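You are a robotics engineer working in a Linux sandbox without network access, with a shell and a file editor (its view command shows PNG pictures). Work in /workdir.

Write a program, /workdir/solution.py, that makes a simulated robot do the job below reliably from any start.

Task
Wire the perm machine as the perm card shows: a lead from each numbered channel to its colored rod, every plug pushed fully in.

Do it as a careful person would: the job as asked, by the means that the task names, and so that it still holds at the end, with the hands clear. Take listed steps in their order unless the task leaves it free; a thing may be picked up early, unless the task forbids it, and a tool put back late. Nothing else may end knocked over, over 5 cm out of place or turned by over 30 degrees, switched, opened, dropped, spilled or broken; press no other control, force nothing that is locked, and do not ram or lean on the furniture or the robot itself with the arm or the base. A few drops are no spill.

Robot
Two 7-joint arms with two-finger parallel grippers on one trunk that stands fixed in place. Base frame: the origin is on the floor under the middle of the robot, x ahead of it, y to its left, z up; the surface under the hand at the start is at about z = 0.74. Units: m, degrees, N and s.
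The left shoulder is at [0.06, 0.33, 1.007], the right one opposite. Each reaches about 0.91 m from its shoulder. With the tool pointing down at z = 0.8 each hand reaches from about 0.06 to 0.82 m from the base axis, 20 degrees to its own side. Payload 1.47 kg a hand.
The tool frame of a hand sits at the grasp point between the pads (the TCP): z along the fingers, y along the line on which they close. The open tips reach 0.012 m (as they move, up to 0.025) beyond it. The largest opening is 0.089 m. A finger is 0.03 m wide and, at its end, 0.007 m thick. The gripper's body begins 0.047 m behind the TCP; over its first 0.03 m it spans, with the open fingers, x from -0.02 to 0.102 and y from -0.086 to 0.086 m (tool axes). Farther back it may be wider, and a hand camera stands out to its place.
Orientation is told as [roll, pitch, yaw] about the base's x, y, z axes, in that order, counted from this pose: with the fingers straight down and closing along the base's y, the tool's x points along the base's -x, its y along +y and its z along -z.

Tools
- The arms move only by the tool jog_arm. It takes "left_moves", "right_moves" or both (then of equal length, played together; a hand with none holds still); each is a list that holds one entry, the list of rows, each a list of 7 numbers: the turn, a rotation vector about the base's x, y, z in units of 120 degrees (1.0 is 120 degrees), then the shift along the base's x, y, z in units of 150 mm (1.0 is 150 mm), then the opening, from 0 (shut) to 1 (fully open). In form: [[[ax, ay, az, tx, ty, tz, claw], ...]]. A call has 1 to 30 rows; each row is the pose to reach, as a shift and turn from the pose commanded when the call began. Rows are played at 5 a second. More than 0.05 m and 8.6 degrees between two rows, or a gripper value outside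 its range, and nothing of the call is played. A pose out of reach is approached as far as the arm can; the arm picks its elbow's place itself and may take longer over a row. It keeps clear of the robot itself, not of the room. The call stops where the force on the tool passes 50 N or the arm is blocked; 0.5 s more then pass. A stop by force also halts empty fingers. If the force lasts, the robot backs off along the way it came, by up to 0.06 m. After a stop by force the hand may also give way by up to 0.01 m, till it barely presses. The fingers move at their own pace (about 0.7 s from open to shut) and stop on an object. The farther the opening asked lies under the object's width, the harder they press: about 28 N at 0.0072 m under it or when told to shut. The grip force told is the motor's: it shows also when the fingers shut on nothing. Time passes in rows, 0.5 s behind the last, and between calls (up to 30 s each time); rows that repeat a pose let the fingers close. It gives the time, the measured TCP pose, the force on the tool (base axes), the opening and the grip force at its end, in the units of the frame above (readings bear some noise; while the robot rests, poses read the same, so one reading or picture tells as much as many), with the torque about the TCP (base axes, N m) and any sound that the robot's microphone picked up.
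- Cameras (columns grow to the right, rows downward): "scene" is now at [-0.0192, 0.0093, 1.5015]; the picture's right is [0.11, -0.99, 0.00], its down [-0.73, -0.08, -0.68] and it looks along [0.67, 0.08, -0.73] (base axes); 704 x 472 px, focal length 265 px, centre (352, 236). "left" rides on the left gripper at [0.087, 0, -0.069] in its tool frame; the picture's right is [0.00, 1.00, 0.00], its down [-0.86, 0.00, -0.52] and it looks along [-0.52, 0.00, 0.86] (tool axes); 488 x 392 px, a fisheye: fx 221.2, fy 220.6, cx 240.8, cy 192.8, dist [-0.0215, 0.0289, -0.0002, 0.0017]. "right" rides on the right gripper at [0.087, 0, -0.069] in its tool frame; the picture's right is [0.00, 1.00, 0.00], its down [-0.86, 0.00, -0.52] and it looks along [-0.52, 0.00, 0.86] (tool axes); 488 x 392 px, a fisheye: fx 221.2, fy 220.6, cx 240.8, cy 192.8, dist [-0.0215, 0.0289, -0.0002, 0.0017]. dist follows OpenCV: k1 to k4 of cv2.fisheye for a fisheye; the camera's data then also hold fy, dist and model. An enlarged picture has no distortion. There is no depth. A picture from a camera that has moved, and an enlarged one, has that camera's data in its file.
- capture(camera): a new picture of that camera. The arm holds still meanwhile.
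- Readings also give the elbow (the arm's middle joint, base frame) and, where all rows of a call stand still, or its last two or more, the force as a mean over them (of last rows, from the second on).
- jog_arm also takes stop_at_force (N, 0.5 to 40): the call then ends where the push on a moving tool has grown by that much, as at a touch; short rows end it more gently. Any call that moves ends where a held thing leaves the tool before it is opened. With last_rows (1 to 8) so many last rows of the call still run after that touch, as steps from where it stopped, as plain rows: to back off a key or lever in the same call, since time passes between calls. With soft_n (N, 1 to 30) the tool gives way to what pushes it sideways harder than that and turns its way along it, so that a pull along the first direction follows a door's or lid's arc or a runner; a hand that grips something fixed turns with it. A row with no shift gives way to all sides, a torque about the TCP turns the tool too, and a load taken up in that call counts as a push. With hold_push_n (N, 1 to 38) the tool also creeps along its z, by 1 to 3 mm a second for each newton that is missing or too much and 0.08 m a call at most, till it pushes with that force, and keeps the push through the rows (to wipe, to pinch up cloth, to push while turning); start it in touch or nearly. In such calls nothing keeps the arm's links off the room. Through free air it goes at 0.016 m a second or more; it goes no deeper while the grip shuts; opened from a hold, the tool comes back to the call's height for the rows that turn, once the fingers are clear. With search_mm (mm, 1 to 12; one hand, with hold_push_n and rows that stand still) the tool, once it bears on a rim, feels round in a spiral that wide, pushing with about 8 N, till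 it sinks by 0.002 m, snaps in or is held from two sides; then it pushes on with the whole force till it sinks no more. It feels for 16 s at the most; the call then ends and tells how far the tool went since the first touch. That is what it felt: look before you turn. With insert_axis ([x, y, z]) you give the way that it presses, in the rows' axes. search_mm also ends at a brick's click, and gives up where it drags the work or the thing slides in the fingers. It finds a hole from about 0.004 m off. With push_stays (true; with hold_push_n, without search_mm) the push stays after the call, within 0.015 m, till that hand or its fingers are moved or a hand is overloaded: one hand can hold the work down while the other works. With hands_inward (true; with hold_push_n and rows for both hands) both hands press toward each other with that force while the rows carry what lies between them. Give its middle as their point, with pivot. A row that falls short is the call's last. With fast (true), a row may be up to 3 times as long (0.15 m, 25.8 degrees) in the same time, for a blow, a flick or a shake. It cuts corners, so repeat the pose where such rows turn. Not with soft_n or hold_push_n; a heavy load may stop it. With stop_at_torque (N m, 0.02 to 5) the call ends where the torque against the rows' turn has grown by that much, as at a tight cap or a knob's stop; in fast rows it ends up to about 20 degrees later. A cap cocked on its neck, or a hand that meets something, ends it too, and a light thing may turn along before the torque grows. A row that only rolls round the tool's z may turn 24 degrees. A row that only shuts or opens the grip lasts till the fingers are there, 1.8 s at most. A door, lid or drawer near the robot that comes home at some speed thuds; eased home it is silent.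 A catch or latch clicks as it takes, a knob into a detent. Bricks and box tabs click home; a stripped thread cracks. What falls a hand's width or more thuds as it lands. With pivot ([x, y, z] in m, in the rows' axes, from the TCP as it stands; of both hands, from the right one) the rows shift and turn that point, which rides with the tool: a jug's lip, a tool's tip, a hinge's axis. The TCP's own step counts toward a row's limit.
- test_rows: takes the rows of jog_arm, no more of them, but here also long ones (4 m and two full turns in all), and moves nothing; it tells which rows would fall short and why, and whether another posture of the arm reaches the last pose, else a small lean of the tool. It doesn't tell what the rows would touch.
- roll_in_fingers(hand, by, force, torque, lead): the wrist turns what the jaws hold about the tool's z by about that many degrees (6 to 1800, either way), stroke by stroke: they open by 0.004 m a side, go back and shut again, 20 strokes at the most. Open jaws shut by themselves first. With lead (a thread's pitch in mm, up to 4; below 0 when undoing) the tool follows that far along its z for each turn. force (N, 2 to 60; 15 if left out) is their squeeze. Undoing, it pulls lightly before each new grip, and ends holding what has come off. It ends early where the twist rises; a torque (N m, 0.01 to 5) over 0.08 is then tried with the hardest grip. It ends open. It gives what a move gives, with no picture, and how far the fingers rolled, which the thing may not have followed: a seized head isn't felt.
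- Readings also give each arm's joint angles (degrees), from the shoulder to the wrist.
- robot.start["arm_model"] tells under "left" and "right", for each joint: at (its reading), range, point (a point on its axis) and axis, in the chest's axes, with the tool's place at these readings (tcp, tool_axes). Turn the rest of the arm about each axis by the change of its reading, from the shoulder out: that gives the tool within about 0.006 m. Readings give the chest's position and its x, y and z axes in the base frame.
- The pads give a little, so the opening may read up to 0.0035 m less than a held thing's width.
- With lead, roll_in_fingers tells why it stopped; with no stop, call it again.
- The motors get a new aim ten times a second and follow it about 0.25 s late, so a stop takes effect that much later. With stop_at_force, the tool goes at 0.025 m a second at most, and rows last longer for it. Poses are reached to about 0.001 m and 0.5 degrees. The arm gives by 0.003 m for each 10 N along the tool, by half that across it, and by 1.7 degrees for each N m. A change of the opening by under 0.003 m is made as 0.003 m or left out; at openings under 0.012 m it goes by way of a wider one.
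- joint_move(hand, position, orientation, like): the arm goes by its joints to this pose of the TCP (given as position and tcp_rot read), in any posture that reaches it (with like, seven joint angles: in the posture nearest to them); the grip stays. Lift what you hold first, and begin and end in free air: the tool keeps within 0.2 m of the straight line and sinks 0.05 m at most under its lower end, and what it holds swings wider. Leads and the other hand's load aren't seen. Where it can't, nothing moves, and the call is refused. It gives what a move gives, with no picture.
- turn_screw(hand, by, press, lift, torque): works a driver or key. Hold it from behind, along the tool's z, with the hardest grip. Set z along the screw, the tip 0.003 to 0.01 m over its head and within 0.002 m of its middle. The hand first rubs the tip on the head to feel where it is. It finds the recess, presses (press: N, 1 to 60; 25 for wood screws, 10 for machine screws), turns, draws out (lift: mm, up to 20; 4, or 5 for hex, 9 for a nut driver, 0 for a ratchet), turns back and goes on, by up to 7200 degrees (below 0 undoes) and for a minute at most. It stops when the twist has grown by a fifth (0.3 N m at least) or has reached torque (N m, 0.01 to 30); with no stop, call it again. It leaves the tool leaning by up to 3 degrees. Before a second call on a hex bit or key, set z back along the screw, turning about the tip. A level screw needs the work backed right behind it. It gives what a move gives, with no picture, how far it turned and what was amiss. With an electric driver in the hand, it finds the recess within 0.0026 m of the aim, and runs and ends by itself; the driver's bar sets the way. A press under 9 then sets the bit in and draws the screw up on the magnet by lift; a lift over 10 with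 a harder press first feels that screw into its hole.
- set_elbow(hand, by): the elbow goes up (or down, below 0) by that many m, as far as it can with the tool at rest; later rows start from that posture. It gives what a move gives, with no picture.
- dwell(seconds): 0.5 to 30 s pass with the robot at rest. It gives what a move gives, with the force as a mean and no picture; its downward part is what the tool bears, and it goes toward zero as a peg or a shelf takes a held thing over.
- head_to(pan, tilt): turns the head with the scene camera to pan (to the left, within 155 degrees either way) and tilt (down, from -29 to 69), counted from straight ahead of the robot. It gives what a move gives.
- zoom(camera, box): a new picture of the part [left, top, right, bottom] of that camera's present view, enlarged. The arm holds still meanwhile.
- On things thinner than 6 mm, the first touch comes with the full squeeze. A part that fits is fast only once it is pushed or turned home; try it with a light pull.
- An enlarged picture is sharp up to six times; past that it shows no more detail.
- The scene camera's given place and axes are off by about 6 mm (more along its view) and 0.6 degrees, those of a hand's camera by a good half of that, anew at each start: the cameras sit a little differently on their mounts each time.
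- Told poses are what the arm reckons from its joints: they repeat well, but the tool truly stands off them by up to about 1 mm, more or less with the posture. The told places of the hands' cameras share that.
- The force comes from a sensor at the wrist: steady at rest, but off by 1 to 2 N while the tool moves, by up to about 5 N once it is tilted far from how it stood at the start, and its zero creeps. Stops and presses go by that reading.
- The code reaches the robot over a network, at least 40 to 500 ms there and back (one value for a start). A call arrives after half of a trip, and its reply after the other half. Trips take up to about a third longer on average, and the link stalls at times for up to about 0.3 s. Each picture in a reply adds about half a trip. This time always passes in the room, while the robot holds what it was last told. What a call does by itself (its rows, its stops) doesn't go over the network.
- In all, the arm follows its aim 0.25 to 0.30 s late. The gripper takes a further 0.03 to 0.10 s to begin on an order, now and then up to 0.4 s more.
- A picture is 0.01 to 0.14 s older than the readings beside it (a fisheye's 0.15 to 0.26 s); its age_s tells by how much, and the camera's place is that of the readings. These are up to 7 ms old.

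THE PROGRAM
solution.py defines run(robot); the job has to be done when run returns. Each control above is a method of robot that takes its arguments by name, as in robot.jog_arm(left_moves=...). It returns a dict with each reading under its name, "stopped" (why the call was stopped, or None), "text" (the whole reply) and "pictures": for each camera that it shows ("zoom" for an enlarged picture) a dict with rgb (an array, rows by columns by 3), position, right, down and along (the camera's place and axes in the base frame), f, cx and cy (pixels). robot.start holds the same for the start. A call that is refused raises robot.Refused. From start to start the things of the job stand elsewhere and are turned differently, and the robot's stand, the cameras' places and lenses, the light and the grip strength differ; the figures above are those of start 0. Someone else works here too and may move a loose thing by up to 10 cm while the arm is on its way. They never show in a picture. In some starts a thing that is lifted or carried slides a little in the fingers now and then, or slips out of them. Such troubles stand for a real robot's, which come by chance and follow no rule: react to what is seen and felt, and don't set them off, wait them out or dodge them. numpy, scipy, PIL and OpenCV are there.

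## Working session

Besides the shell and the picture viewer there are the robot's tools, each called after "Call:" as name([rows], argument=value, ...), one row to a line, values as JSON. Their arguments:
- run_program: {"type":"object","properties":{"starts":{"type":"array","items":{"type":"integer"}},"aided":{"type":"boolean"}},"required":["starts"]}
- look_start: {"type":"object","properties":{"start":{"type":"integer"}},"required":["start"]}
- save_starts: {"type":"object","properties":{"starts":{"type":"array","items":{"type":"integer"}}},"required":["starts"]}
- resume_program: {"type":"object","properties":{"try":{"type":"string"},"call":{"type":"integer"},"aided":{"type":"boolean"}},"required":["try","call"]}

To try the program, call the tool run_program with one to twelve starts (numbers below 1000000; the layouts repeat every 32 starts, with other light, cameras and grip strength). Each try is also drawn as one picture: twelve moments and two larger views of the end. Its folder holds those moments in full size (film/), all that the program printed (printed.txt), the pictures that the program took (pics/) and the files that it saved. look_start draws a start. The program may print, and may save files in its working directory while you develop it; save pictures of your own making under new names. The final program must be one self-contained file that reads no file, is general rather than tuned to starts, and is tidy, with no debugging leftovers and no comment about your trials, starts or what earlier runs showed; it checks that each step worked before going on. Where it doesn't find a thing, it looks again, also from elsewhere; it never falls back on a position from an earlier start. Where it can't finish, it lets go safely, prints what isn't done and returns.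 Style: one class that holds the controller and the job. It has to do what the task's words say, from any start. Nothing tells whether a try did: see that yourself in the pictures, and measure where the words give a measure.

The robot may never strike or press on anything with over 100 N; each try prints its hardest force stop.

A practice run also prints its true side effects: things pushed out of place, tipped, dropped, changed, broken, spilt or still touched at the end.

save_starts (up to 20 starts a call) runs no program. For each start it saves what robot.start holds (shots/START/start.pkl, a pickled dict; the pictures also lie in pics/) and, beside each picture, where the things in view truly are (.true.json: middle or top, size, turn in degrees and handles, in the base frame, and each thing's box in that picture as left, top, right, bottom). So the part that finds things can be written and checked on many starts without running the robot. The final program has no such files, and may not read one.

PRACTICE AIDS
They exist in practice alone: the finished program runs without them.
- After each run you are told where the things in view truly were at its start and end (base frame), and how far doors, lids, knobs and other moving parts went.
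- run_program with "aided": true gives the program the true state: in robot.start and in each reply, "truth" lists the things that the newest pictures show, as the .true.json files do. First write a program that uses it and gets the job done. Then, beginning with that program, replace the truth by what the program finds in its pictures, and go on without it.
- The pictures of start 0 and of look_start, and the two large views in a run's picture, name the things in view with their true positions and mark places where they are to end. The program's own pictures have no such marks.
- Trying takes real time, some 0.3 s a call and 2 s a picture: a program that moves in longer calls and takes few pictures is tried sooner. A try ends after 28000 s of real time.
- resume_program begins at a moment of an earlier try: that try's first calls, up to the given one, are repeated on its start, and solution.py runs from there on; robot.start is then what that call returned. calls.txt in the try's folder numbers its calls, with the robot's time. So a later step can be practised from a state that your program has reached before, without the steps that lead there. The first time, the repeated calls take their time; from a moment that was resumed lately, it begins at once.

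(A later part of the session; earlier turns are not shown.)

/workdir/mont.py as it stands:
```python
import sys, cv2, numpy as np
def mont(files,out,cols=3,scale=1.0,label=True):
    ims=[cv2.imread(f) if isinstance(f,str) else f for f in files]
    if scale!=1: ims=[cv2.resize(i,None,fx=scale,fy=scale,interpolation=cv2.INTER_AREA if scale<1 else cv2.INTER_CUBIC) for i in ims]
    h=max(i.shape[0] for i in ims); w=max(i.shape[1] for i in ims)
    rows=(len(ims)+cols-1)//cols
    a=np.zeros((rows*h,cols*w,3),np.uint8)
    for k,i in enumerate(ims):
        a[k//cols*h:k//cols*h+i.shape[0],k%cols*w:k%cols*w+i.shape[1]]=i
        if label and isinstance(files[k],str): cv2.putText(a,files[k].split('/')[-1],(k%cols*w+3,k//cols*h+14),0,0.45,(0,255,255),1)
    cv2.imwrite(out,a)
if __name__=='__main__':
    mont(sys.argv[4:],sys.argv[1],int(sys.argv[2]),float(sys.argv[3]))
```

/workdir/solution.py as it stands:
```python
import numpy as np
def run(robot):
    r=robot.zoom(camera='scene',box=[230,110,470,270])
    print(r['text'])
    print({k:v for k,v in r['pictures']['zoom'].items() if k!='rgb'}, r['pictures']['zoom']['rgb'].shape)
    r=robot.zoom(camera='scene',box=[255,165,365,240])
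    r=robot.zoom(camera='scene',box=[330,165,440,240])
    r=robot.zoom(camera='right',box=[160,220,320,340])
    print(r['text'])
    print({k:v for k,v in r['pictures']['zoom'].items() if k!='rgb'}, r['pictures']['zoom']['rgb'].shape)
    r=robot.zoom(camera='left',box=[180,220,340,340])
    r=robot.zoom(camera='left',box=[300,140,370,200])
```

View /workdir/pics/a.png

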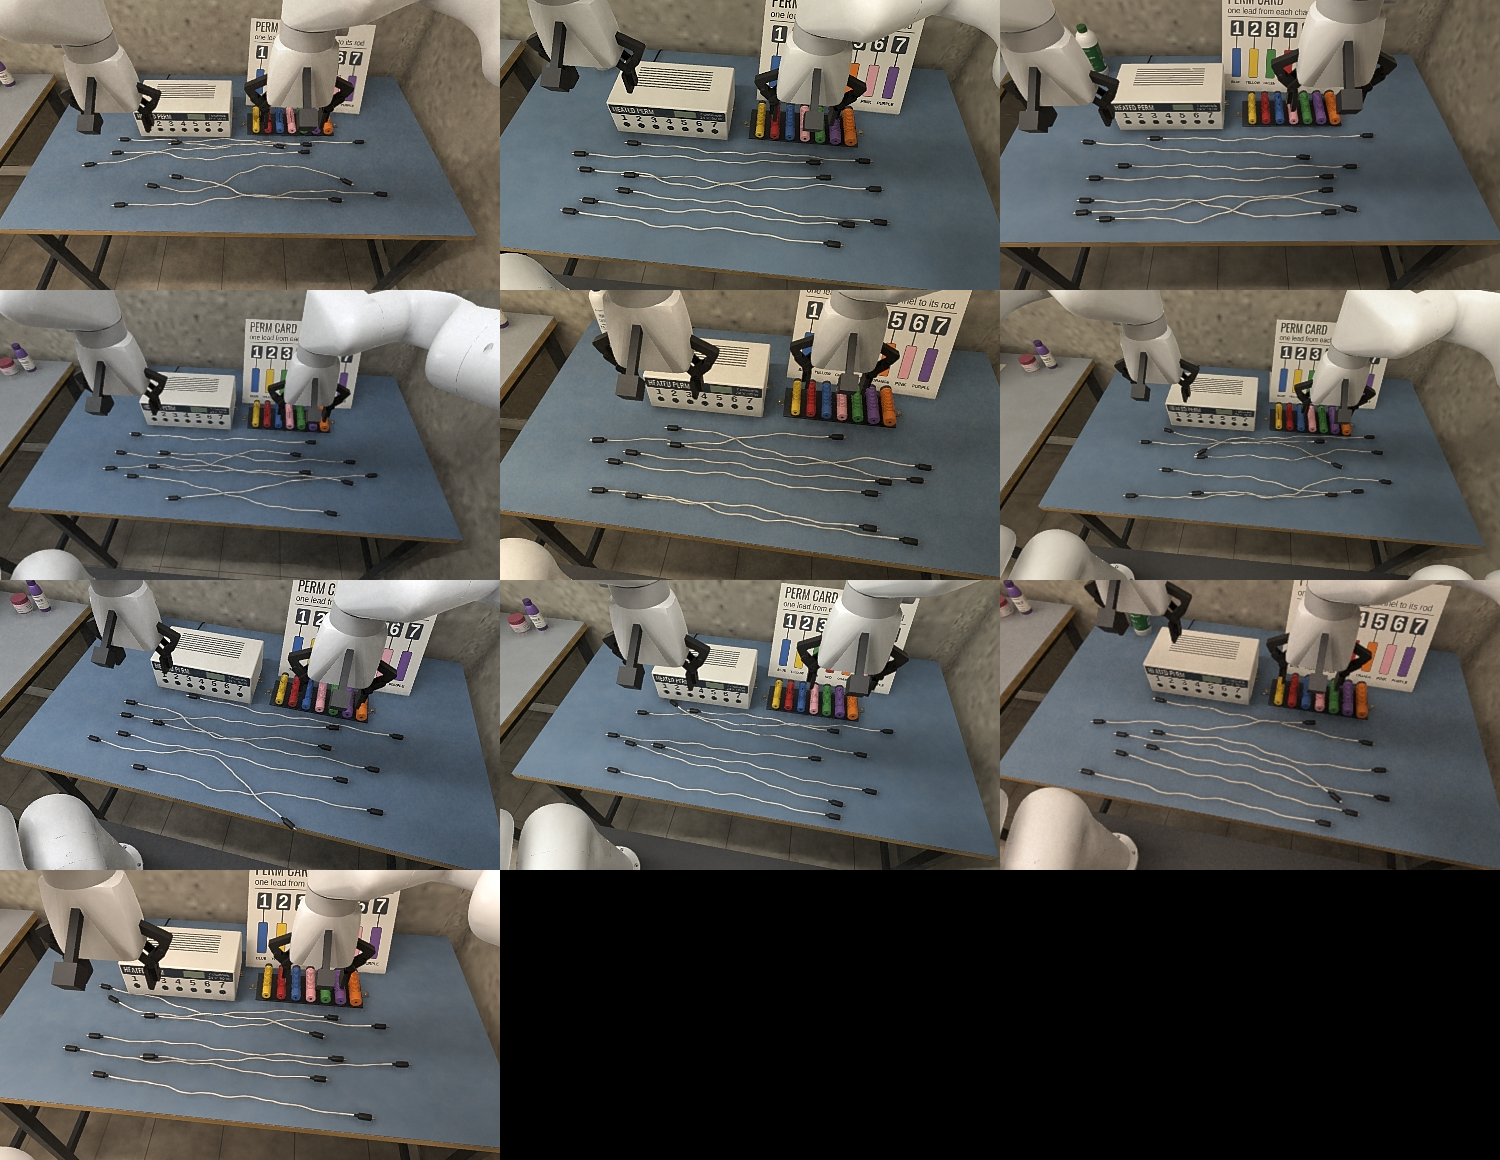

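```bash
cd /workdir; cat > base.py <<'E'
import numpy as np, cv2, pickle, time
from scipy.spatial.transform import Rotation as Rot
DOWN=np.diag([-1.,1.,-1.])
def rot_of(rpy): return Rot.from_euler('xyz',rpy,degrees=True).as_matrix()@DOWN
def rpy_of(R): return Rot.from_matrix(R@DOWN).as_euler('xyz',degrees=True)
def tool(heading,lean):
    """camera side points to heading (deg), fingers lean toward heading by lean"""
    h=np.radians(heading); l=np.radians(lean)
    d=np.array([np.cos(h),np.sin(h),0]); up=np.array([0,0,1.])
    z=d*np.sin(l)-up*np.cos(l); x=d*np.cos(l)+up*np.sin(l)
    return np.column_stack([x,np.cross(z,x),z])
class B:
    def __init__(s,robot):
        s.r=robot; s.last=robot.start
        s.p={h:np.array(s.last[h+'_position']) for h in('left','right')}
        s.R={h:rot_of(s.last[h+'_tcp_rot']) for h in('left','right')}
        s.g={h:min(1,s.last[h+'_gripper_width']/0.0888) for h in('left','right')}
        s.log=[]
    def note(s,r):
        s.last=r; return r
    def show(s,h,tag=''):
        r=s.last
        print(tag,h,'t',r['clock'],r[h+'_position'],r[h+'_tcp_rot'],'F',r[h+'_ft_force'],'M',r[h+'_moment'],'w',r[h+'_gripper_width'],r[h+'_gripper_force'],'q',r[h+'_joint angles'],'stop',r['stopped'])
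    def move(s,h,p=None,R=None,g=None,step=0.04,turn=8,n=1,**kw):
        p=s.p[h] if p is None else np.array(p,float); R=s.R[h] if R is None else R
        g=s.g[h] if g is None else g
        rv=Rot.from_matrix(R@s.R[h].T).as_rotvec(degrees=True); d=p-s.p[h]
        n=int(max(n,np.ceil(np.linalg.norm(d)/step),np.ceil(np.linalg.norm(rv)/turn)))
        done=0
        while done<n:
            m=min(30,n-done)
            rows=[[*(rv*k/n/120),*(d*k/n/0.15),g] for k in range(1,m+1)]
            r=s.note(s.r.jog_arm(**{h+'_moves':[[[float(x) for x in w] for w in rows]]},**kw))
            s.g[h]=g
            done+=m
            if r['stopped'] or kw:
                s.p[h]=np.array(r[h+'_position']); s.R[h]=rot_of(r[h+'_tcp_rot']); break
            s.p[h]=s.p[h]+d*m/n; s.R[h]=Rot.from_rotvec(rv*m/n,degrees=True).as_matrix()@s.R[h]
        return r
    def jm(s,h,p,R,like=None):
        kw={} if like is None else {'like':like}
        r=s.note(s.r.joint_move(hand=h,position=[float(x) for x in p],orientation=[float(x) for x in rpy_of(R)],**kw))
        s.p[h]=np.array(p,float); s.R[h]=R
        return r
    def pic(s,cam,box=None,tag=''):
        r=s.r.capture(camera=cam) if box is None else s.r.zoom(camera=cam,box=box)
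        P=r['pictures'][cam if box is None else 'zoom']
        s.log.append(dict(tag=tag,cam=cam,P=P,last={k:v for k,v in s.last.items() if k!='pictures'},truth=r.get('truth')))
        return P
    def save(s): pickle.dump(s.log,open('log.pkl','wb'))
E
cat > ex.py <<'E'
def run(robot):
    b=B(robot)
    t0=time.time()
    r=b.jm('left',[0.55,0.27,0.95],tool(0,30)); print(r['text'], r['pictures'].keys())
    r=b.jm('right',[0.55,-0.05,0.95],tool(0,30)); b.show('right')
    b.pic('scene'); b.pic('left'); b.pic('right')
    for h,y0 in (('left',0.27),('right',-0.04)):
        for dy,x,z,hd in ((0,0.62,0.83,0),(0.1,0.62,0.83,-25),(-0.1,0.62,0.83,25),(0,0.66,0.80,0)):
            r=b.move(h,[x,y0+dy,z],tool(hd,55)); b.show(h); print(r['pictures'].keys(),time.time()-t0)
            b.pic(h); b.pic(h,[120,20,360,260])
        print(r['text'])
        b.move(h,[0.5,y0+(0.1 if h=='left' else -0.1),0.9],tool(0,30))
    b.save()
E
cat base.py ex.py > solution.py
```

```text
(no output)
```

Call:
run_program(starts=[0], aided=true)

```text
start 0: the program ran to its end; ended at 33 s after 31 calls; force stops 0; side effects: none; picture: runs/004_start0/film.png
truly, at the start (base frame, m): perm lead middle [0.515, 0.022, 0.744]; perm lead plug middle [0.491, 0.314, 0.747], turned -9.0 degrees; perm lead plug middle [0.583, -0.268, 0.747], turned 158.0 degrees; perm lead middle [0.464, 0.204, 0.742]; perm lead plug middle [0.445, 0.514, 0.747], turned 164.0 degrees; perm lead plug middle [0.486, -0.106, 0.747], turned 22.0 degrees; perm lead middle [0.524, 0.065, 0.742]; perm lead plug middle [0.509, 0.373, 0.747], turned 168.0 degrees; perm lead plug middle [0.539, -0.242, 0.747], turned 30.0 degrees; perm lead middle [0.51, 0.163, 0.744]; perm lead plug middle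 [0.483, 0.472, 0.747], turned 165.0 degrees; perm lead plug middle [0.541, -0.145, 0.747], turned 174.0 degrees; perm lead middle [0.689, 0.227, 0.743]; perm lead plug middle [0.683, 0.538, 0.747], turned 25.0 degrees; perm lead plug middle [0.677, -0.08, 0.747], turned -113.0 degrees; perm lead middle [0.592, 0.206, 0.742]
truly, at the end (base frame, m): perm lead middle [0.515, 0.022, 0.744]; perm lead plug middle [0.491, 0.314, 0.747], turned -9.0 degrees; perm lead plug middle [0.583, -0.268, 0.747], turned 158.0 degrees; perm lead middle [0.464, 0.204, 0.742]; perm lead plug middle [0.445, 0.514, 0.747], turned 164.0 degrees; perm lead plug middle [0.486, -0.106, 0.747], turned 22.0 degrees; perm lead middle [0.524, 0.065, 0.742]; perm lead plug middle [0.509, 0.373, 0.747], turned 168.0 degrees; perm lead plug middle [0.539, -0.242, 0.747], turned 30.0 degrees; perm lead middle [0.51, 0.163, 0.744]; perm lead plug middle [0.483, 0.472, 0.747], turned 165.0 degrees; perm lead plug middle [0.541, -0.145, 0.747], turned 174.0 degrees; perm lead middle [0.689, 0.227, 0.743]; perm lead plug middle [0.683, 0.538, 0.747], turned 25.0 degrees; perm lead plug middle [0.677, -0.08, 0.747], turned -113.0 degrees; perm lead middle [0.592, 0.206, 0.742]
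, -44.4, 33.1] stop None
dict_keys([]) 17.42877459526062
clock: 17.6
left_position: [0.6599, 0.2696, 0.8]
left_tcp_rot: [-0.2, 55.1, -180.0]
left_ft_force: [-0.2, 0.3, 0.4]
left_moment: [-0.01, 0.02, -0.04]
left_gripper_width: 0.0888
left_gripper_force: 0.1
left_joint angles: [-139.5, -45.6, 142.5, 131.7, -7.2, -44.4, 33.1]
left_elbow: [0.2622, 0.1991, 1.1821]
right_position: [0.5499, -0.05, 0.95]
right_tcp_rot: [0.2, 29.9, -180.0]
right_ft_force: [-0.1, -0.3, 0.0]
right_moment: [0.04, 0.0, -0.03]
right_gripper_width: 0.0888
right_gripper_force: 0.0
right_joint angles: [-67.1, -46.7, 91.5, 120.8, 50.9, 38.5, 0.6]
right_elbow: [0.0249, -0.1121, 1.2068]
left joints allow a turn about the tool's z of: [300.0, -170.0]
chest position: [-0.0, -0.0, 1.007]
chest axes: [[1.0, 0.0, 0.0], [0.0, 1.0, 0.0], [0.0, 0.0, 1.0]]
head pan, tilt: [6.5, 47.3]
 right t 22.6 [0.6205, -0.0384, 0.8324] [-0.3, 55.3, 179.8] F [0.1, 0.2, 0.6] M [0.02, 0.1, -0.07] w 0.0888 0.1 q [-113.1, -44.5, 154.7, 114.9, 62.7, -27.8, -13.9] stop None
dict_keys([]) 21.758355379104614
 right t 25.0 [0.6201, 0.0588, 0.8304] [-0.2, 55.1, 154.7] F [-0.2, -0.3, 0.0] M [0.08, 0.06, -0.07] w 0.0888 0.0 q [-81.0, -93.4, 96.9, 89.4, 49.9, 42.2, 56.6] stop None
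dict_keys([]) 24.501319646835327
 right t 28.5 [0.6203, -0.1389, 0.8293] [0.3, 54.8, -154.6] F [0.0, -0.3, -0.1] M [-0.01, 0.01, -0.03] w 0.0888 0.0 q [-144.8, -35.3, 154.2, 133.8, -24.7, -46.2, 23.2] stop None
dict_keys([]) 27.8902587890625
 right t 30.6 [0.6599, -0.0385, 0.7987] [0.0, 54.9, -179.9] F [-0.1, -0.5, -0.5] M [0.02, 0.02, -0.02] w 0.0888 0.0 q [-106.8, -57.1, 137.1, 113.7, 28.5, -19.2, 27.9] stop None
dict_keys([]) 30.71089744567871
clock: 30.6
left_position: [0.5009, 0.3702, 0.9002]
left_tcp_rot: [-0.2, 30.0, -179.9]
left_ft_force: [-0.1, 0.3, 0.4]
left_moment: [-0.04, 0.0, -0.03]
left_gripper_width: 0.0888
left_gripper_force: 0.1
left_joint angles: [-147.4, 16.0, 135.8, 154.4, -31.4, 8.9, 16.6]
left_elbow: [0.0421, 0.3851, 1.2989]
right_position: [0.6599, -0.0385, 0.7987]
right_tcp_rot: [0.0, 54.9, -179.9]
right_ft_force: [-0.1, -0.5, -0.5]
right_moment: [0.02, 0.02, -0.02]
right_gripper_width: 0.0888
right_gripper_force: 0.0
right_joint angles: [-106.8, -57.1, 137.1, 113.7, 28.5, -19.2, 27.9]
right_elbow: [0.171, -0.085, 1.134]
right joints allow a turn about the tool's z of: [200.0, -340.0]
chest position: [-0.0, 0.0001, 1.007]
chest axes: [[1.0, 0.0001, 0.0], [-0.0001, 1.0, -0.0001], [0.0, 0.0001, 1.0]]
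head pan, tilt: [6.5, 47.3]
```

```bash
cd /workdir; d=$(ls -d runs/* | tail -1); cat $d/printed.txt; ls $d $d/pics
```

```text
clock: 3.4
left_position: [0.5497, 0.2704, 0.9501]
left_tcp_rot: [0.4, 30.0, -179.8]
left_ft_force: [-0.3, -0.2, 0.4]
left_moment: [0.03, -0.02, 0.01]
left_gripper_width: 0.0888
left_gripper_force: 0.1
left_joint angles: [-62.9, -27.3, 71.2, 139.5, 48.5, 26.3, -26.6]
left_elbow: [0.0501, 0.2011, 1.2751]
right_position: [0.3848, -0.0725, 1.1353]
right_tcp_rot: [0.0, 0.0, 0.0]
right_ft_force: [-0.2, 0.0, 0.1]
right_moment: [0.0, -0.03, -0.01]
right_gripper_width: 0.0888
right_gripper_force: 0.0
right_joint angles: [37.0, -10.9, 1.2, 100.9, 0.2, 90.1, -141.8]
right_elbow: [0.056, -0.3311, 1.3051]
chest position: [-0.0, -0.0001, 1.007]
chest axes: [[1.0, 0.0, 0.0], [0.0, 1.0, 0.0001], [0.0, -0.0001, 1.0]]
head pan, tilt: [6.5, 47.3] dict_keys([])
 right t 7.0 [0.5504, -0.0498, 0.9498] [0.1, 29.8, 179.9] F [-0.1, -0.3, 0.1] M [0.04, 0.02, -0.03] w 0.0888 0.0 q [-67.3, -46.7, 91.6, 120.7, 51.0, 38.6, 0.7] stop None
 left t 9.9 [0.6202, 0.2693, 0.8307] [-0.2, 54.8, 179.9] F [-0.2, 0.5, 0.5] M [-0.04, 0.03, -0.07] w 0.0888 0.1 q [-154.7, -30.3, 164.1, 141.8, 6.9, -44.7, 8.2] stop None
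dict_keys([]) 8.817646503448486
 left t 12.1 [0.6201, 0.369, 0.8305] [0.3, 55.1, 155.5] F [0.0, -0.5, 0.3] M [0.05, 0.01, 0.06] w 0.0888 0.0 q [-174.8, -41.5, 146.5, 124.8, -60.1, -61.1, 32.8] stop None
dict_keys([]) 11.435842514038086
 left t 14.8 [0.62, 0.1698, 0.8296] [0.0, 54.8, -155.0] F [-0.2, 0.6, 1.2] M [-0.11, 0.12, -0.12] w 0.0888 0.1 q [-88.7, -62.4, 116.8, 127.8, 37.9, -2.2, 42.3] stop None
dict_keys([]) 14.45597505569458
 left t 17.6 [0.6599, 0.2696, 0.8] [-0.2, 55.1, -180.0] F [-0.2, 0.3, 0.4] M [-0.01, 0.02, -0.04] w 0.0888 0.1 q [-139.5, -45.6, 142.5, 131.7, -7.2, -44.4, 33.1] stop None
dict_keys([]) 17.42877459526062
clock: 17.6
left_position: [0.6599, 0.2696, 0.8]
left_tcp_rot: [-0.2, 55.1, -180.0]
left_ft_force: [-0.2, 0.3, 0.4]
left_moment: [-0.01, 0.02, -0.04]
left_gripper_width: 0.0888
left_gripper_force: 0.1
left_joint angles: [-139.5, -45.6, 142.5, 131.7, -7.2, -44.4, 33.1]
left_elbow: [0.2622, 0.1991, 1.1821]
right_position: [0.5499, -0.05, 0.95]
right_tcp_rot: [0.2, 29.9, -180.0]
right_ft_force: [-0.1, -0.3, 0.0]
right_moment: [0.04, 0.0, -0.03]
right_gripper_width: 0.0888
right_gripper_force: 0.0
right_joint angles: [-67.1, -46.7, 91.5, 120.8, 50.9, 38.5, 0.6]
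right_elbow: [0.0249, -0.1121, 1.2068]
left joints allow a turn about the tool's z of: [300.0, -170.0]
chest position: [-0.0, -0.0, 1.007]
chest axes: [[1.0, 0.0, 0.0], [0.0, 1.0, 0.0], [0.0, 0.0, 1.0]]
head pan, tilt: [6.5, 47.3]
 right t 22.6 [0.6205, -0.0384, 0.8324] [-0.3, 55.3, 179.8] F [0.1, 0.2, 0.6] M [0.02, 0.1, -0.07] w 0.0888 0.1 q [-113.1, -44.5, 154.7, 114.9, 62.7, -27.8, -13.9] stop None
dict_keys([]) 21.758355379104614
 right t 25.0 [0.6201, 0.0588, 0.8304] [-0.2, 55.1, 154.7] F [-0.2, -0.3, 0.0] M [0.08, 0.06, -0.07] w 0.0888 0.0 q [-81.0, -93.4, 96.9, 89.4, 49.9, 42.2, 56.6] stop None
dict_keys([]) 24.501319646835327
 right t 28.5 [0.6203, -0.1389, 0.8293] [0.3, 54.8, -154.6] F [0.0, -0.3, -0.1] M [-0.01, 0.01, -0.03] w 0.0888 0.0 q [-144.8, -35.3, 154.2, 133.8, -24.7, -46.2, 23.2] stop None
dict_keys([]) 27.8902587890625
 right t 30.6 [0.6599, -0.0385, 0.7987] [0.0, 54.9, -179.9] F [-0.1, -0.5, -0.5] M [0.02, 0.02, -0.02] w 0.0888 0.0 q [-106.8, -57.1, 137.1, 113.7, 28.5, -19.2, 27.9] stop None
dict_keys([]) 30.71089744567871
clock: 30.6
left_position: [0.5009, 0.3702, 0.9002]
left_tcp_rot: [-0.2, 30.0, -179.9]
left_ft_force: [-0.1, 0.3, 0.4]
left_moment: [-0.04, 0.0, -0.03]
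left_gripper_width: 0.0888
left_gripper_force: 0.1
left_joint angles: [-147.4, 16.0, 135.8, 154.4, -31.4, 8.9, 16.6]
left_elbow: [0.0421, 0.3851, 1.2989]
right_position: [0.6599, -0.0385, 0.7987]
right_tcp_rot: [0.0, 54.9, -179.9]
right_ft_force: [-0.1, -0.5, -0.5]
right_moment: [0.02, 0.02, -0.02]
right_gripper_width: 0.0888
right_gripper_force: 0.0
right_joint angles: [-106.8, -57.1, 137.1, 113.7, 28.5, -19.2, 27.9]
right_elbow: [0.171, -0.085, 1.134]
right joints allow a turn about the tool's z of: [200.0, -340.0]
chest position: [-0.0, 0.0001, 1.007]
chest axes: [[1.0, 0.0001, 0.0], [-0.0001, 1.0, -0.0001], [0.0, 0.0001, 1.0]]
head pan, tilt: [6.5, 47.3]
runs/004_start0:
calls.txt
film
film.png
log.pkl
pics
printed.txt
solution.py

runs/004_start0/pics:
000_left.json
000_left.png
000_right.json
000_right.png
000_scene.json
000_scene.png
004_scene.json
004_scene.png
005_left.json
005_left.png
006_right.json
006_right.png
008_left.json
008_left.png
009_zoom.json
009_zoom.png
011_left.json
011_left.png
013_zoom.json
013_zoom.png
015_left.json
015_left.png
016_zoom.json
016_zoom.png
019_left.json
019_left.png
020_zoom.json
020_zoom.png
023_right.json
023_right.png
025_zoom.json
025_zoom.png
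027_right.json
027_right.png
028_zoom.json
028_zoom.png
031_right.json
031_right.png
032_zoom.json
032_zoom.png
034_right.json
034_right.png
035_zoom.json
035_zoom.png
```

```bash
cd /workdir; d=runs/004_start0/pics; python3 mont.py pics/a.png 4 1 $d/008_left.png $d/009_zoom.png $d/013_zoom.png $d/020_zoom.png $d/023_right.png $d/025_zoom.png $d/028_zoom.png $d/035_zoom.png
```

```text
(no output)
```

View /workdir/pics/a.png

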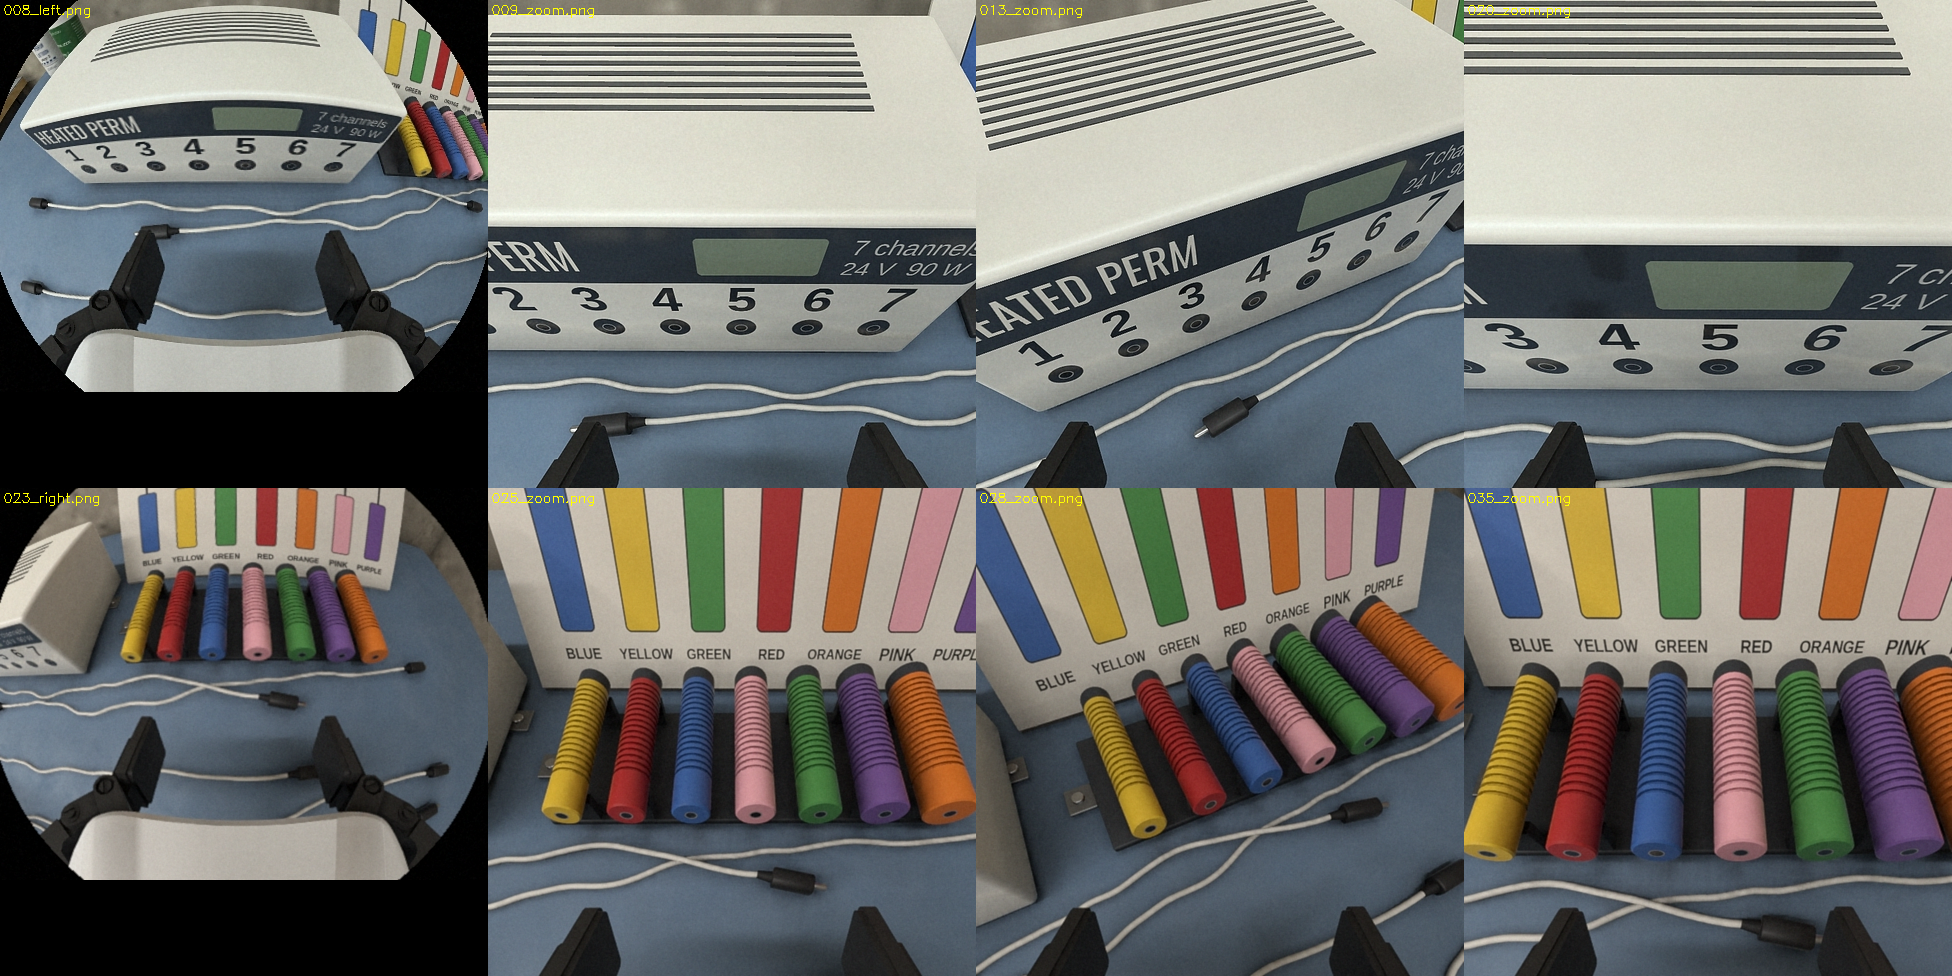

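```bash
cd /workdir; cat > geo.py <<'E'
import numpy as np, cv2, pickle
def ray(P,uv):
    uv=np.atleast_2d(np.array(uv,float))
    x=(uv[:,0]-P['cx'])/P['f']; y=(uv[:,1]-P['cy'])/P.get('fy',P['f'])
    if P.get('model')=='fisheye':
        td=np.hypot(x,y); t=td.copy(); k=P['dist']
        for _ in range(10): t=td/(1+k[0]*t**2+k[1]*t**4+k[2]*t**6+k[3]*t**8)
        d=np.column_stack([x*np.sin(t)/np.maximum(td,1e-9),y*np.sin(t)/np.maximum(td,1e-9),np.cos(t)])
    else: d=np.column_stack([x,y,np.ones(len(x))])
    d=d@np.array([P['right'],P['down'],P['along']])
    return d/np.linalg.norm(d,axis=1)[:,None]
def proj(P,X):
    c=(np.atleast_2d(X)-P['position'])@np.array([P['right'],P['down'],P['along']]).T
    if P.get('model')=='fisheye':
        r=np.hypot(c[:,0],c[:,1]); t=np.arctan2(r,c[:,2]); k=P['dist']
        s=t*(1+k[0]*t**2+k[1]*t**4+k[2]*t**6+k[3]*t**8)/np.maximum(r,1e-9)
    else: s=1/c[:,2]
    return np.column_stack([P['cx']+P['f']*c[:,0]*s,P['cy']+P.get('fy',P['f'])*c[:,1]*s])
def tri(obs):
    A=np.zeros((3,3));b=np.zeros(3)
    for P,uv in obs:
        d=ray(P,uv)[0];M=np.eye(3)-np.outer(d,d);A+=M;b+=M@P['position']
    X=np.linalg.solve(A,b)
    return X,[float(np.linalg.norm(proj(P,X)[0]-uv).round(1)) for P,uv in obs]
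def onz(P,uv,z):
    d=ray(P,uv); return P['position']+d*((z-P['position'][2])/d[:,2])[:,None]
E
python3 -c "
from geo import *
L=pickle.load(open('runs/004_start0/log.pkl','rb'))
Z=[l['P'] for l in L[4::2]]
np.set_printoptions(precision=4,suppress=True)
for z in Z: print(z['f'],z['cx'],z['cy'],z['position'])
a=lambda x,y,c,r=0:(x-488*c,y-488*r)
print('ch3',tri([(Z[0],a(609,326,1)),(Z[1],a(1196,323,2)),(Z[3],a(1547,366,3))]))
print('ch4',tri([(Z[0],a(675,327,1)),(Z[1],a(1254,300,2)),(Z[3],a(1632,367,3))]))
print('ch5',tri([(Z[0],a(741,327,1)),(Z[1],a(1308,279,2)),(Z[3],a(1719,367,3))]))
print('ch7',tri([(Z[0],a(873,327,1)),(Z[1],a(1407,241,2)),(Z[3],a(1891,367,3))]))
print('botright',tri([(Z[0],a(897,351,1)),(Z[3],a(1915,391,3))]))
print('lcd top left',tri([(Z[0],a(693,239,1)),(Z[1],a(1300,200,2)),(Z[3],a(1646,262,3))]))
for n,p,q,r in [('y',(562,815),(1150,829),(1489,853)),('r',(626,815),(1210,804),(1572,853)),('b',(690,815),(1266,782),(1656,853)),('p',(755,814),(1319,760),(1740,852)),('g',(820,814),(1369,740),(1826,852)),('pu',(885,814),(1415,722),(1910,852))]:
    print(n,tri([(Z[4],a(*p,1,1)),(Z[5],a(*q,2,1)),(Z[7],a(*r,3,1))]))
print('pink rear top',tri([(Z[4],a(751,668,1,1)),(Z[5],a(1238,640,2,1)),(Z[7],a(1733,659,3,1))]))
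print('blue swatch bottom',tri([(Z[4],a(578,632,1,1)),(Z[5],a(1044,659,2,1)),(Z[7],a(1521,618,3,1))]))
"

```

```text
307.6 245.9 365.9 [0.6145 0.2692 0.9398]
307.6 245.9 365.9 [0.6143 0.3733 0.9399]
307.6 245.9 365.9 [0.6149 0.1668 0.9399]
307.6 245.9 365.9 [0.6537 0.269  0.9102]
307.6 245.9 365.9 [ 0.6127 -0.0407  0.9414]
307.6 245.9 365.9 [0.6135 0.0616 0.9412]
307.6 245.9 365.9 [ 0.614  -0.1426  0.9406]
307.6 245.9 365.9 [ 0.6526 -0.0396  0.9106]
ch3 (array([0.7115, 0.345 , 0.7795]), [0.2, 0.1, 0.2])
ch4 (array([0.7112, 0.3053, 0.7796]), [0.7, 0.5, 0.5])
ch5 (array([0.7117, 0.2651, 0.7788]), [0.3, 0.4, 0.1])
ch7 (array([0.7112, 0.1855, 0.7796]), [0.1, 0.5, 0.7])
botright (array([0.7104, 0.1565, 0.7495]), [0.3, 0.4])
lcd top left (array([0.715 , 0.287 , 0.8428]), [1.7, 2.8, 2.4])
y (array([0.7112, 0.0639, 0.7789]), [1.3, 0.6, 1.5])
r (array([0.7109, 0.0244, 0.7801]), [1.3, 1.3, 1.3])
b (array([ 0.7108, -0.0146,  0.7804]), [1.2, 1.3, 1.3])
p (array([ 0.7107, -0.0537,  0.7817]), [1.0, 1.3, 0.8])
g (array([ 0.7105, -0.0928,  0.7825]), [1.2, 1.5, 1.2])
pu (array([ 0.7107, -0.1319,  0.7821]), [1.1, 1.4, 0.8])
pink rear top (array([ 0.8319, -0.0536,  0.7901]), [1.9, 1.4, 0.9])
blue swatch bottom (array([0.8837, 0.0881, 0.7841]), [0.7, 1.2, 0.5])
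```

```bash
cd /workdir; python3 - <<'E'
s=open('base.py').read()
s=s.replace("class B:","_f=open('log.txt','w')\ndef say(*a):\n    print(*a,file=_f); _f.flush()\nnp.set_printoptions(precision=4,suppress=True,linewidth=200)\nclass B:").replace("        print(tag,h","        say(tag,h")
open('base.py','w').write(s)
E
cat > ex.py <<'E'
def run(robot):
    b=B(robot)
    r=b.jm('left',[0.45,0.2,0.90],tool(0,0)); b.show('left')
    r=b.jm('right',[0.43,-0.0,0.86],tool(90,60)); b.show('right')
    b.move('left',[0.42,0.15,0.90],tool(0,0),g=0.16,n=6); b.show('left')
    b.pic('left');b.pic('left',[160,150,320,310]); b.pic('right'); b.pic('right',[130,0,350,220])
    b.move('left',R=tool(90,0)); b.show('left')
    b.pic('right',[130,0,350,220])
    b.move('right',[0.43,-0.15,0.95],tool(45,30))
    # touch the table
    for g,lean in((0.16,0),(0.30,0),(0.16,30),(0.16,45),(0.16,60)):
        b.move('left',[0.40,0.33,0.785],tool(90,lean),g=g,n=4)
        b.move('left',[0.40,0.33,0.75],step=0.0012,stop_at_force=2); b.show('left',(g,lean))
        b.move('left',[0.40,0.33,0.785])
    # plug close-up
    b.move('left',[0.445,0.514,0.80],tool(90,45),g=0.5); b.show('left')
    b.pic('left');b.pic('left',[190,100,290,200])
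    b.move('left',[0.445,0.514,0.775],tool(90,45),g=0.5); b.show('left')
    b.pic('left');b.pic('left',[180,110,300,230])
    b.save()
E
cat base.py ex.py > solution.py; cat > last.sh <<'E'
#!/bin/bash
ls -d /workdir/runs/* | tail -${1:-1} | head -1
E
chmod +x last.sh
```

```text
(no output)
```

Call:
run_program(starts=[0], aided=true)

```text
start 0: the program ran to its end; ended at 54 s after 31 calls; force stops 0; side effects: none; picture: runs/005_start0/film.png
truly, at the start (base frame, m): perm lead middle [0.515, 0.022, 0.744]; perm lead plug middle [0.491, 0.314, 0.747], turned -9.0 degrees; perm lead plug middle [0.583, -0.268, 0.747], turned 158.0 degrees; perm lead middle [0.464, 0.204, 0.742]; perm lead plug middle [0.445, 0.514, 0.747], turned 164.0 degrees; perm lead plug middle [0.486, -0.106, 0.747], turned 22.0 degrees; perm lead middle [0.524, 0.065, 0.742]; perm lead plug middle [0.509, 0.373, 0.747], turned 168.0 degrees; perm lead plug middle [0.539, -0.242, 0.747], turned 30.0 degrees; perm lead middle [0.51, 0.163, 0.744]; perm lead plug middle [0.483, 0.472, 0.747], turned 165.0 degrees; perm lead plug middle [0.541, -0.145, 0.747], turned 174.0 degrees; perm lead middle [0.689, 0.227, 0.743]; perm lead plug middle [0.683, 0.538, 0.747], turned 25.0 degrees; perm lead plug middle [0.677, -0.08, 0.747], turned -113.0 degrees; perm lead middle [0.592, 0.206, 0.742]
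truly, at the end (base frame, m): perm lead middle [0.515, 0.022, 0.744]; perm lead plug middle [0.491, 0.314, 0.747], turned -9.0 degrees; perm lead plug middle [0.583, -0.268, 0.747], turned 158.0 degrees; perm lead middle [0.464, 0.204, 0.742]; perm lead plug middle [0.445, 0.514, 0.747], turned 164.0 degrees; perm lead plug middle [0.486, -0.106, 0.747], turned 22.0 degrees; perm lead middle [0.524, 0.065, 0.742]; perm lead plug middle [0.509, 0.373, 0.747], turned 168.0 degrees; perm lead plug middle [0.539, -0.242, 0.747], turned 30.0 degrees; perm lead middle [0.51, 0.163, 0.744]; perm lead plug middle [0.483, 0.472, 0.747], turned 165.0 degrees; perm lead plug middle [0.541, -0.145, 0.747], turned 174.0 degrees; perm lead middle [0.689, 0.227, 0.743]; perm lead plug middle [0.683, 0.538, 0.747], turned 25.0 degrees; perm lead plug middle [0.677, -0.08, 0.747], turned -113.0 degrees; perm lead middle [0.592, 0.206, 0.742]
```

```bash
cd /workdir; d=$(./last.sh); cat $d/log.txt; python3 mont.py pics/a.png 4 1 $(ls $d/pics/*.png | grep -v /000_ | grep -v -m8 xxx)
```

```text
 left t 4.2 [0.4498, 0.1998, 0.8999] [0.0, -0.1, 180.0] F [-0.1, -0.4, 0.2] M [0.05, -0.02, 0.0] w 0.0888 0.1 q [8.2, -6.1, 10.1, 135.4, 1.4, 50.7, 17.3] stop None
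 right t 6.9 [0.43, -0.0006, 0.8593] [-0.1, 59.9, -90.1] F [0.2, -0.1, 0.1] M [-0.1, -0.03, 0.06] w 0.0888 0.0 q [11.3, 11.4, 13.5, 136.9, 91.4, 49.8, -142.3] stop None
 left t 8.8 [0.4199, 0.1497, 0.9002] [0.0, 0.0, 179.9] F [-0.4, 0.1, 0.4] M [-0.01, -0.05, 0.0] w 0.0145 0.1 q [11.9, -8.0, 14.5, 137.0, 2.6, 50.8, 24.5] stop None
 left t 13.0 [0.4203, 0.1505, 0.8999] [0.1, -0.2, -90.0] F [-0.3, 0.2, 0.3] M [-0.03, -0.04, 0.0] w 0.0145 0.0 q [0.2, -8.7, 25.8, 137.3, 5.1, 50.5, 112.4] stop None
(0.16, 0) left t 21.8 [0.3999, 0.3303, 0.7655] [0.1, -0.2, -90.2] F [0.1, 0.2, 0.5] M [-0.03, 0.01, 0.01] w 0.0145 0.2 q [-11.3, 1.6, 11.0, 155.8, -0.3, 22.6, 89.8] stop stopped in row 18 (left hand): the force on the tool changed by as much as was asked; the commanded pose now lies on the row's line, as far along as the tool got
(0.3, 0) left t 28.7 [0.4004, 0.3294, 0.7652] [0.1, 0.3, -89.7] F [0.2, 0.1, 0.3] M [-0.01, 0.03, 0.01] w 0.0265 0.0 q [-11.2, 1.7, 11.2, 155.8, -1.6, 22.6, 91.7] stop stopped in row 19 (left hand): the force on the tool changed by as much as was asked; the commanded pose now lies on the row's line, as far along as the tool got
(0.16, 30) left t 34.8 [0.3997, 0.3305, 0.7694] [-0.1, 29.7, -90.0] F [0.0, -0.1, 1.1] M [-0.02, 0.01, -0.01] w 0.0145 0.1 q [-5.7, 7.3, 18.9, 147.9, -48.2, 43.9, 144.2] stop stopped in row 15 (left hand): the force on the tool changed by as much as was asked; the commanded pose now lies on the row's line, as far along as the tool got
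(0.16, 45) left t 41.1 [0.4004, 0.3295, 0.7685] [-0.4, 45.3, -90.3] F [0.3, 0.0, 0.9] M [-0.06, 0.05, 0.03] w 0.0145 0.0 q [2.1, 16.5, 20.5, 140.9, -55.5, 61.7, 157.2] stop stopped in row 16 (left hand): the force on the tool changed by as much as was asked; the commanded pose now lies on the row's line, as far along as the tool got
(0.16, 60) left t 48.1 [0.3999, 0.3303, 0.7658] [0.0, 60.0, -90.3] F [-0.3, 0.0, 1.1] M [-0.03, 0.01, -0.04] w 0.0145 0.1 q [10.1, 27.3, 19.4, 134.0, -59.0, 77.4, 165.8] stop stopped in row 18 (left hand): the force on the tool changed by as much as was asked; the commanded pose now lies on the row's line, as far along as the tool got
 left t 51.4 [0.4454, 0.5125, 0.7988] [-0.1, 44.9, -90.0] F [0.1, 0.1, 0.5] M [-0.02, 0.04, 0.01] w 0.0443 0.0 q [-12.3, 12.3, 4.0, 139.8, -71.5, 48.3, 141.4] stop None
 left t 53.6 [0.445, 0.5136, 0.7751] [-0.1, 44.9, -89.9] F [0.3, 0.0, 0.2] M [0.01, 0.06, 0.03] w 0.0443 0.0 q [-12.1, 16.5, 3.3, 138.9, -74.8, 47.2, 145.6] stop None
```

View /workdir/pics/a.png

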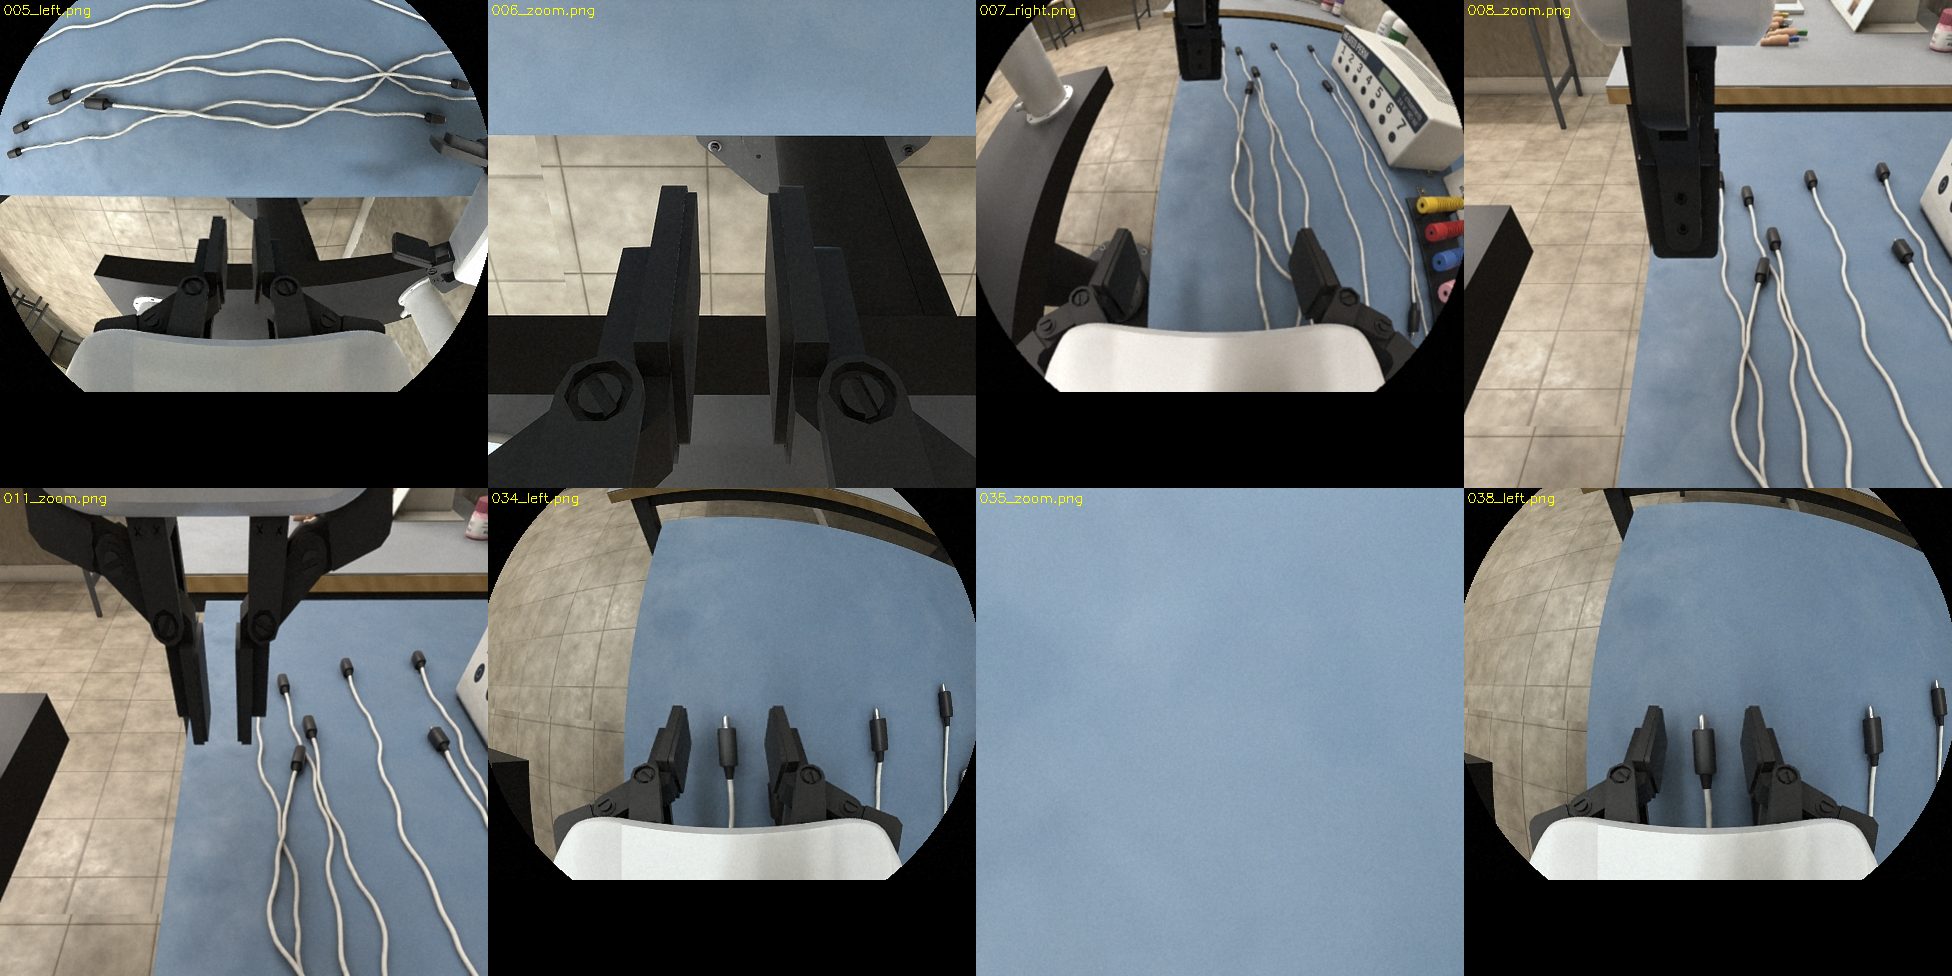

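```bash
cd /workdir; d=$(./last.sh); cat >> geo.py <<'E'
def ortho(P,c,heading,z,size,res,interp=cv2.INTER_LINEAR):
    """top view about c: up = heading"""
    h=np.radians(heading); u=np.array([np.cos(h),np.sin(h),0]); r=np.array([np.sin(h),-np.cos(h),0])
    w,hh=int(size[0]/res),int(size[1]/res)
    j,i=np.meshgrid(np.arange(w),np.arange(hh))
    X=np.array([c[0],c[1],z])+((j-w/2)*res)[...,None]*r+((hh/2-i)*res)[...,None]*u
    uv=proj(P,X.reshape(-1,3)).reshape(hh,w,2).astype(np.float32)
    return cv2.remap(P['rgb'],uv[...,0]-0.5,uv[...,1]-0.5,interp)
E
python3 -c "
from geo import *
L=pickle.load(open('$d/log.pkl','rb'))
P=L[-2]['P']
o=ortho(P,[0.445,0.514],90,0.747,(0.06,0.08),0.0001,cv2.INTER_CUBIC)[:,:,::-1].copy()
for k in range(0,800,50): cv2.line(o,(0,k),(30,k),(0,0,255),1)
cv2.drawMarker(o,(300,400),(0,255,0))
from mont import mont
mont([o,L[-1]['P']['rgb'][:,:,::-1]],'pics/a.png',2)
print(L[-1]['truth'][:3])
"
```

```text
[{'name': 'perm lead', 'centre': [0.515, 0.022, 0.744], 'corners': [[0.585, -0.247, 0.747], [0.486, 0.293, 0.747], [0.486, 0.293, 0.747], [0.585, -0.247, 0.747]], 'top_z': 0.747}, {'name': 'perm lead plug', 'centre': [0.491, 0.314, 0.747], 'size': [0.014, 0.014, 0.048], 'yaw': -9.0, 'tilt': 90, 'foot_top_z': [0.74, 0.754]}, {'name': 'perm lead plug', 'centre': [0.583, -0.268, 0.747], 'size': [0.014, 0.014, 0.048], 'yaw': 158.0, 'tilt': 90, 'foot_top_z': [0.74, 0.754]}]
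```

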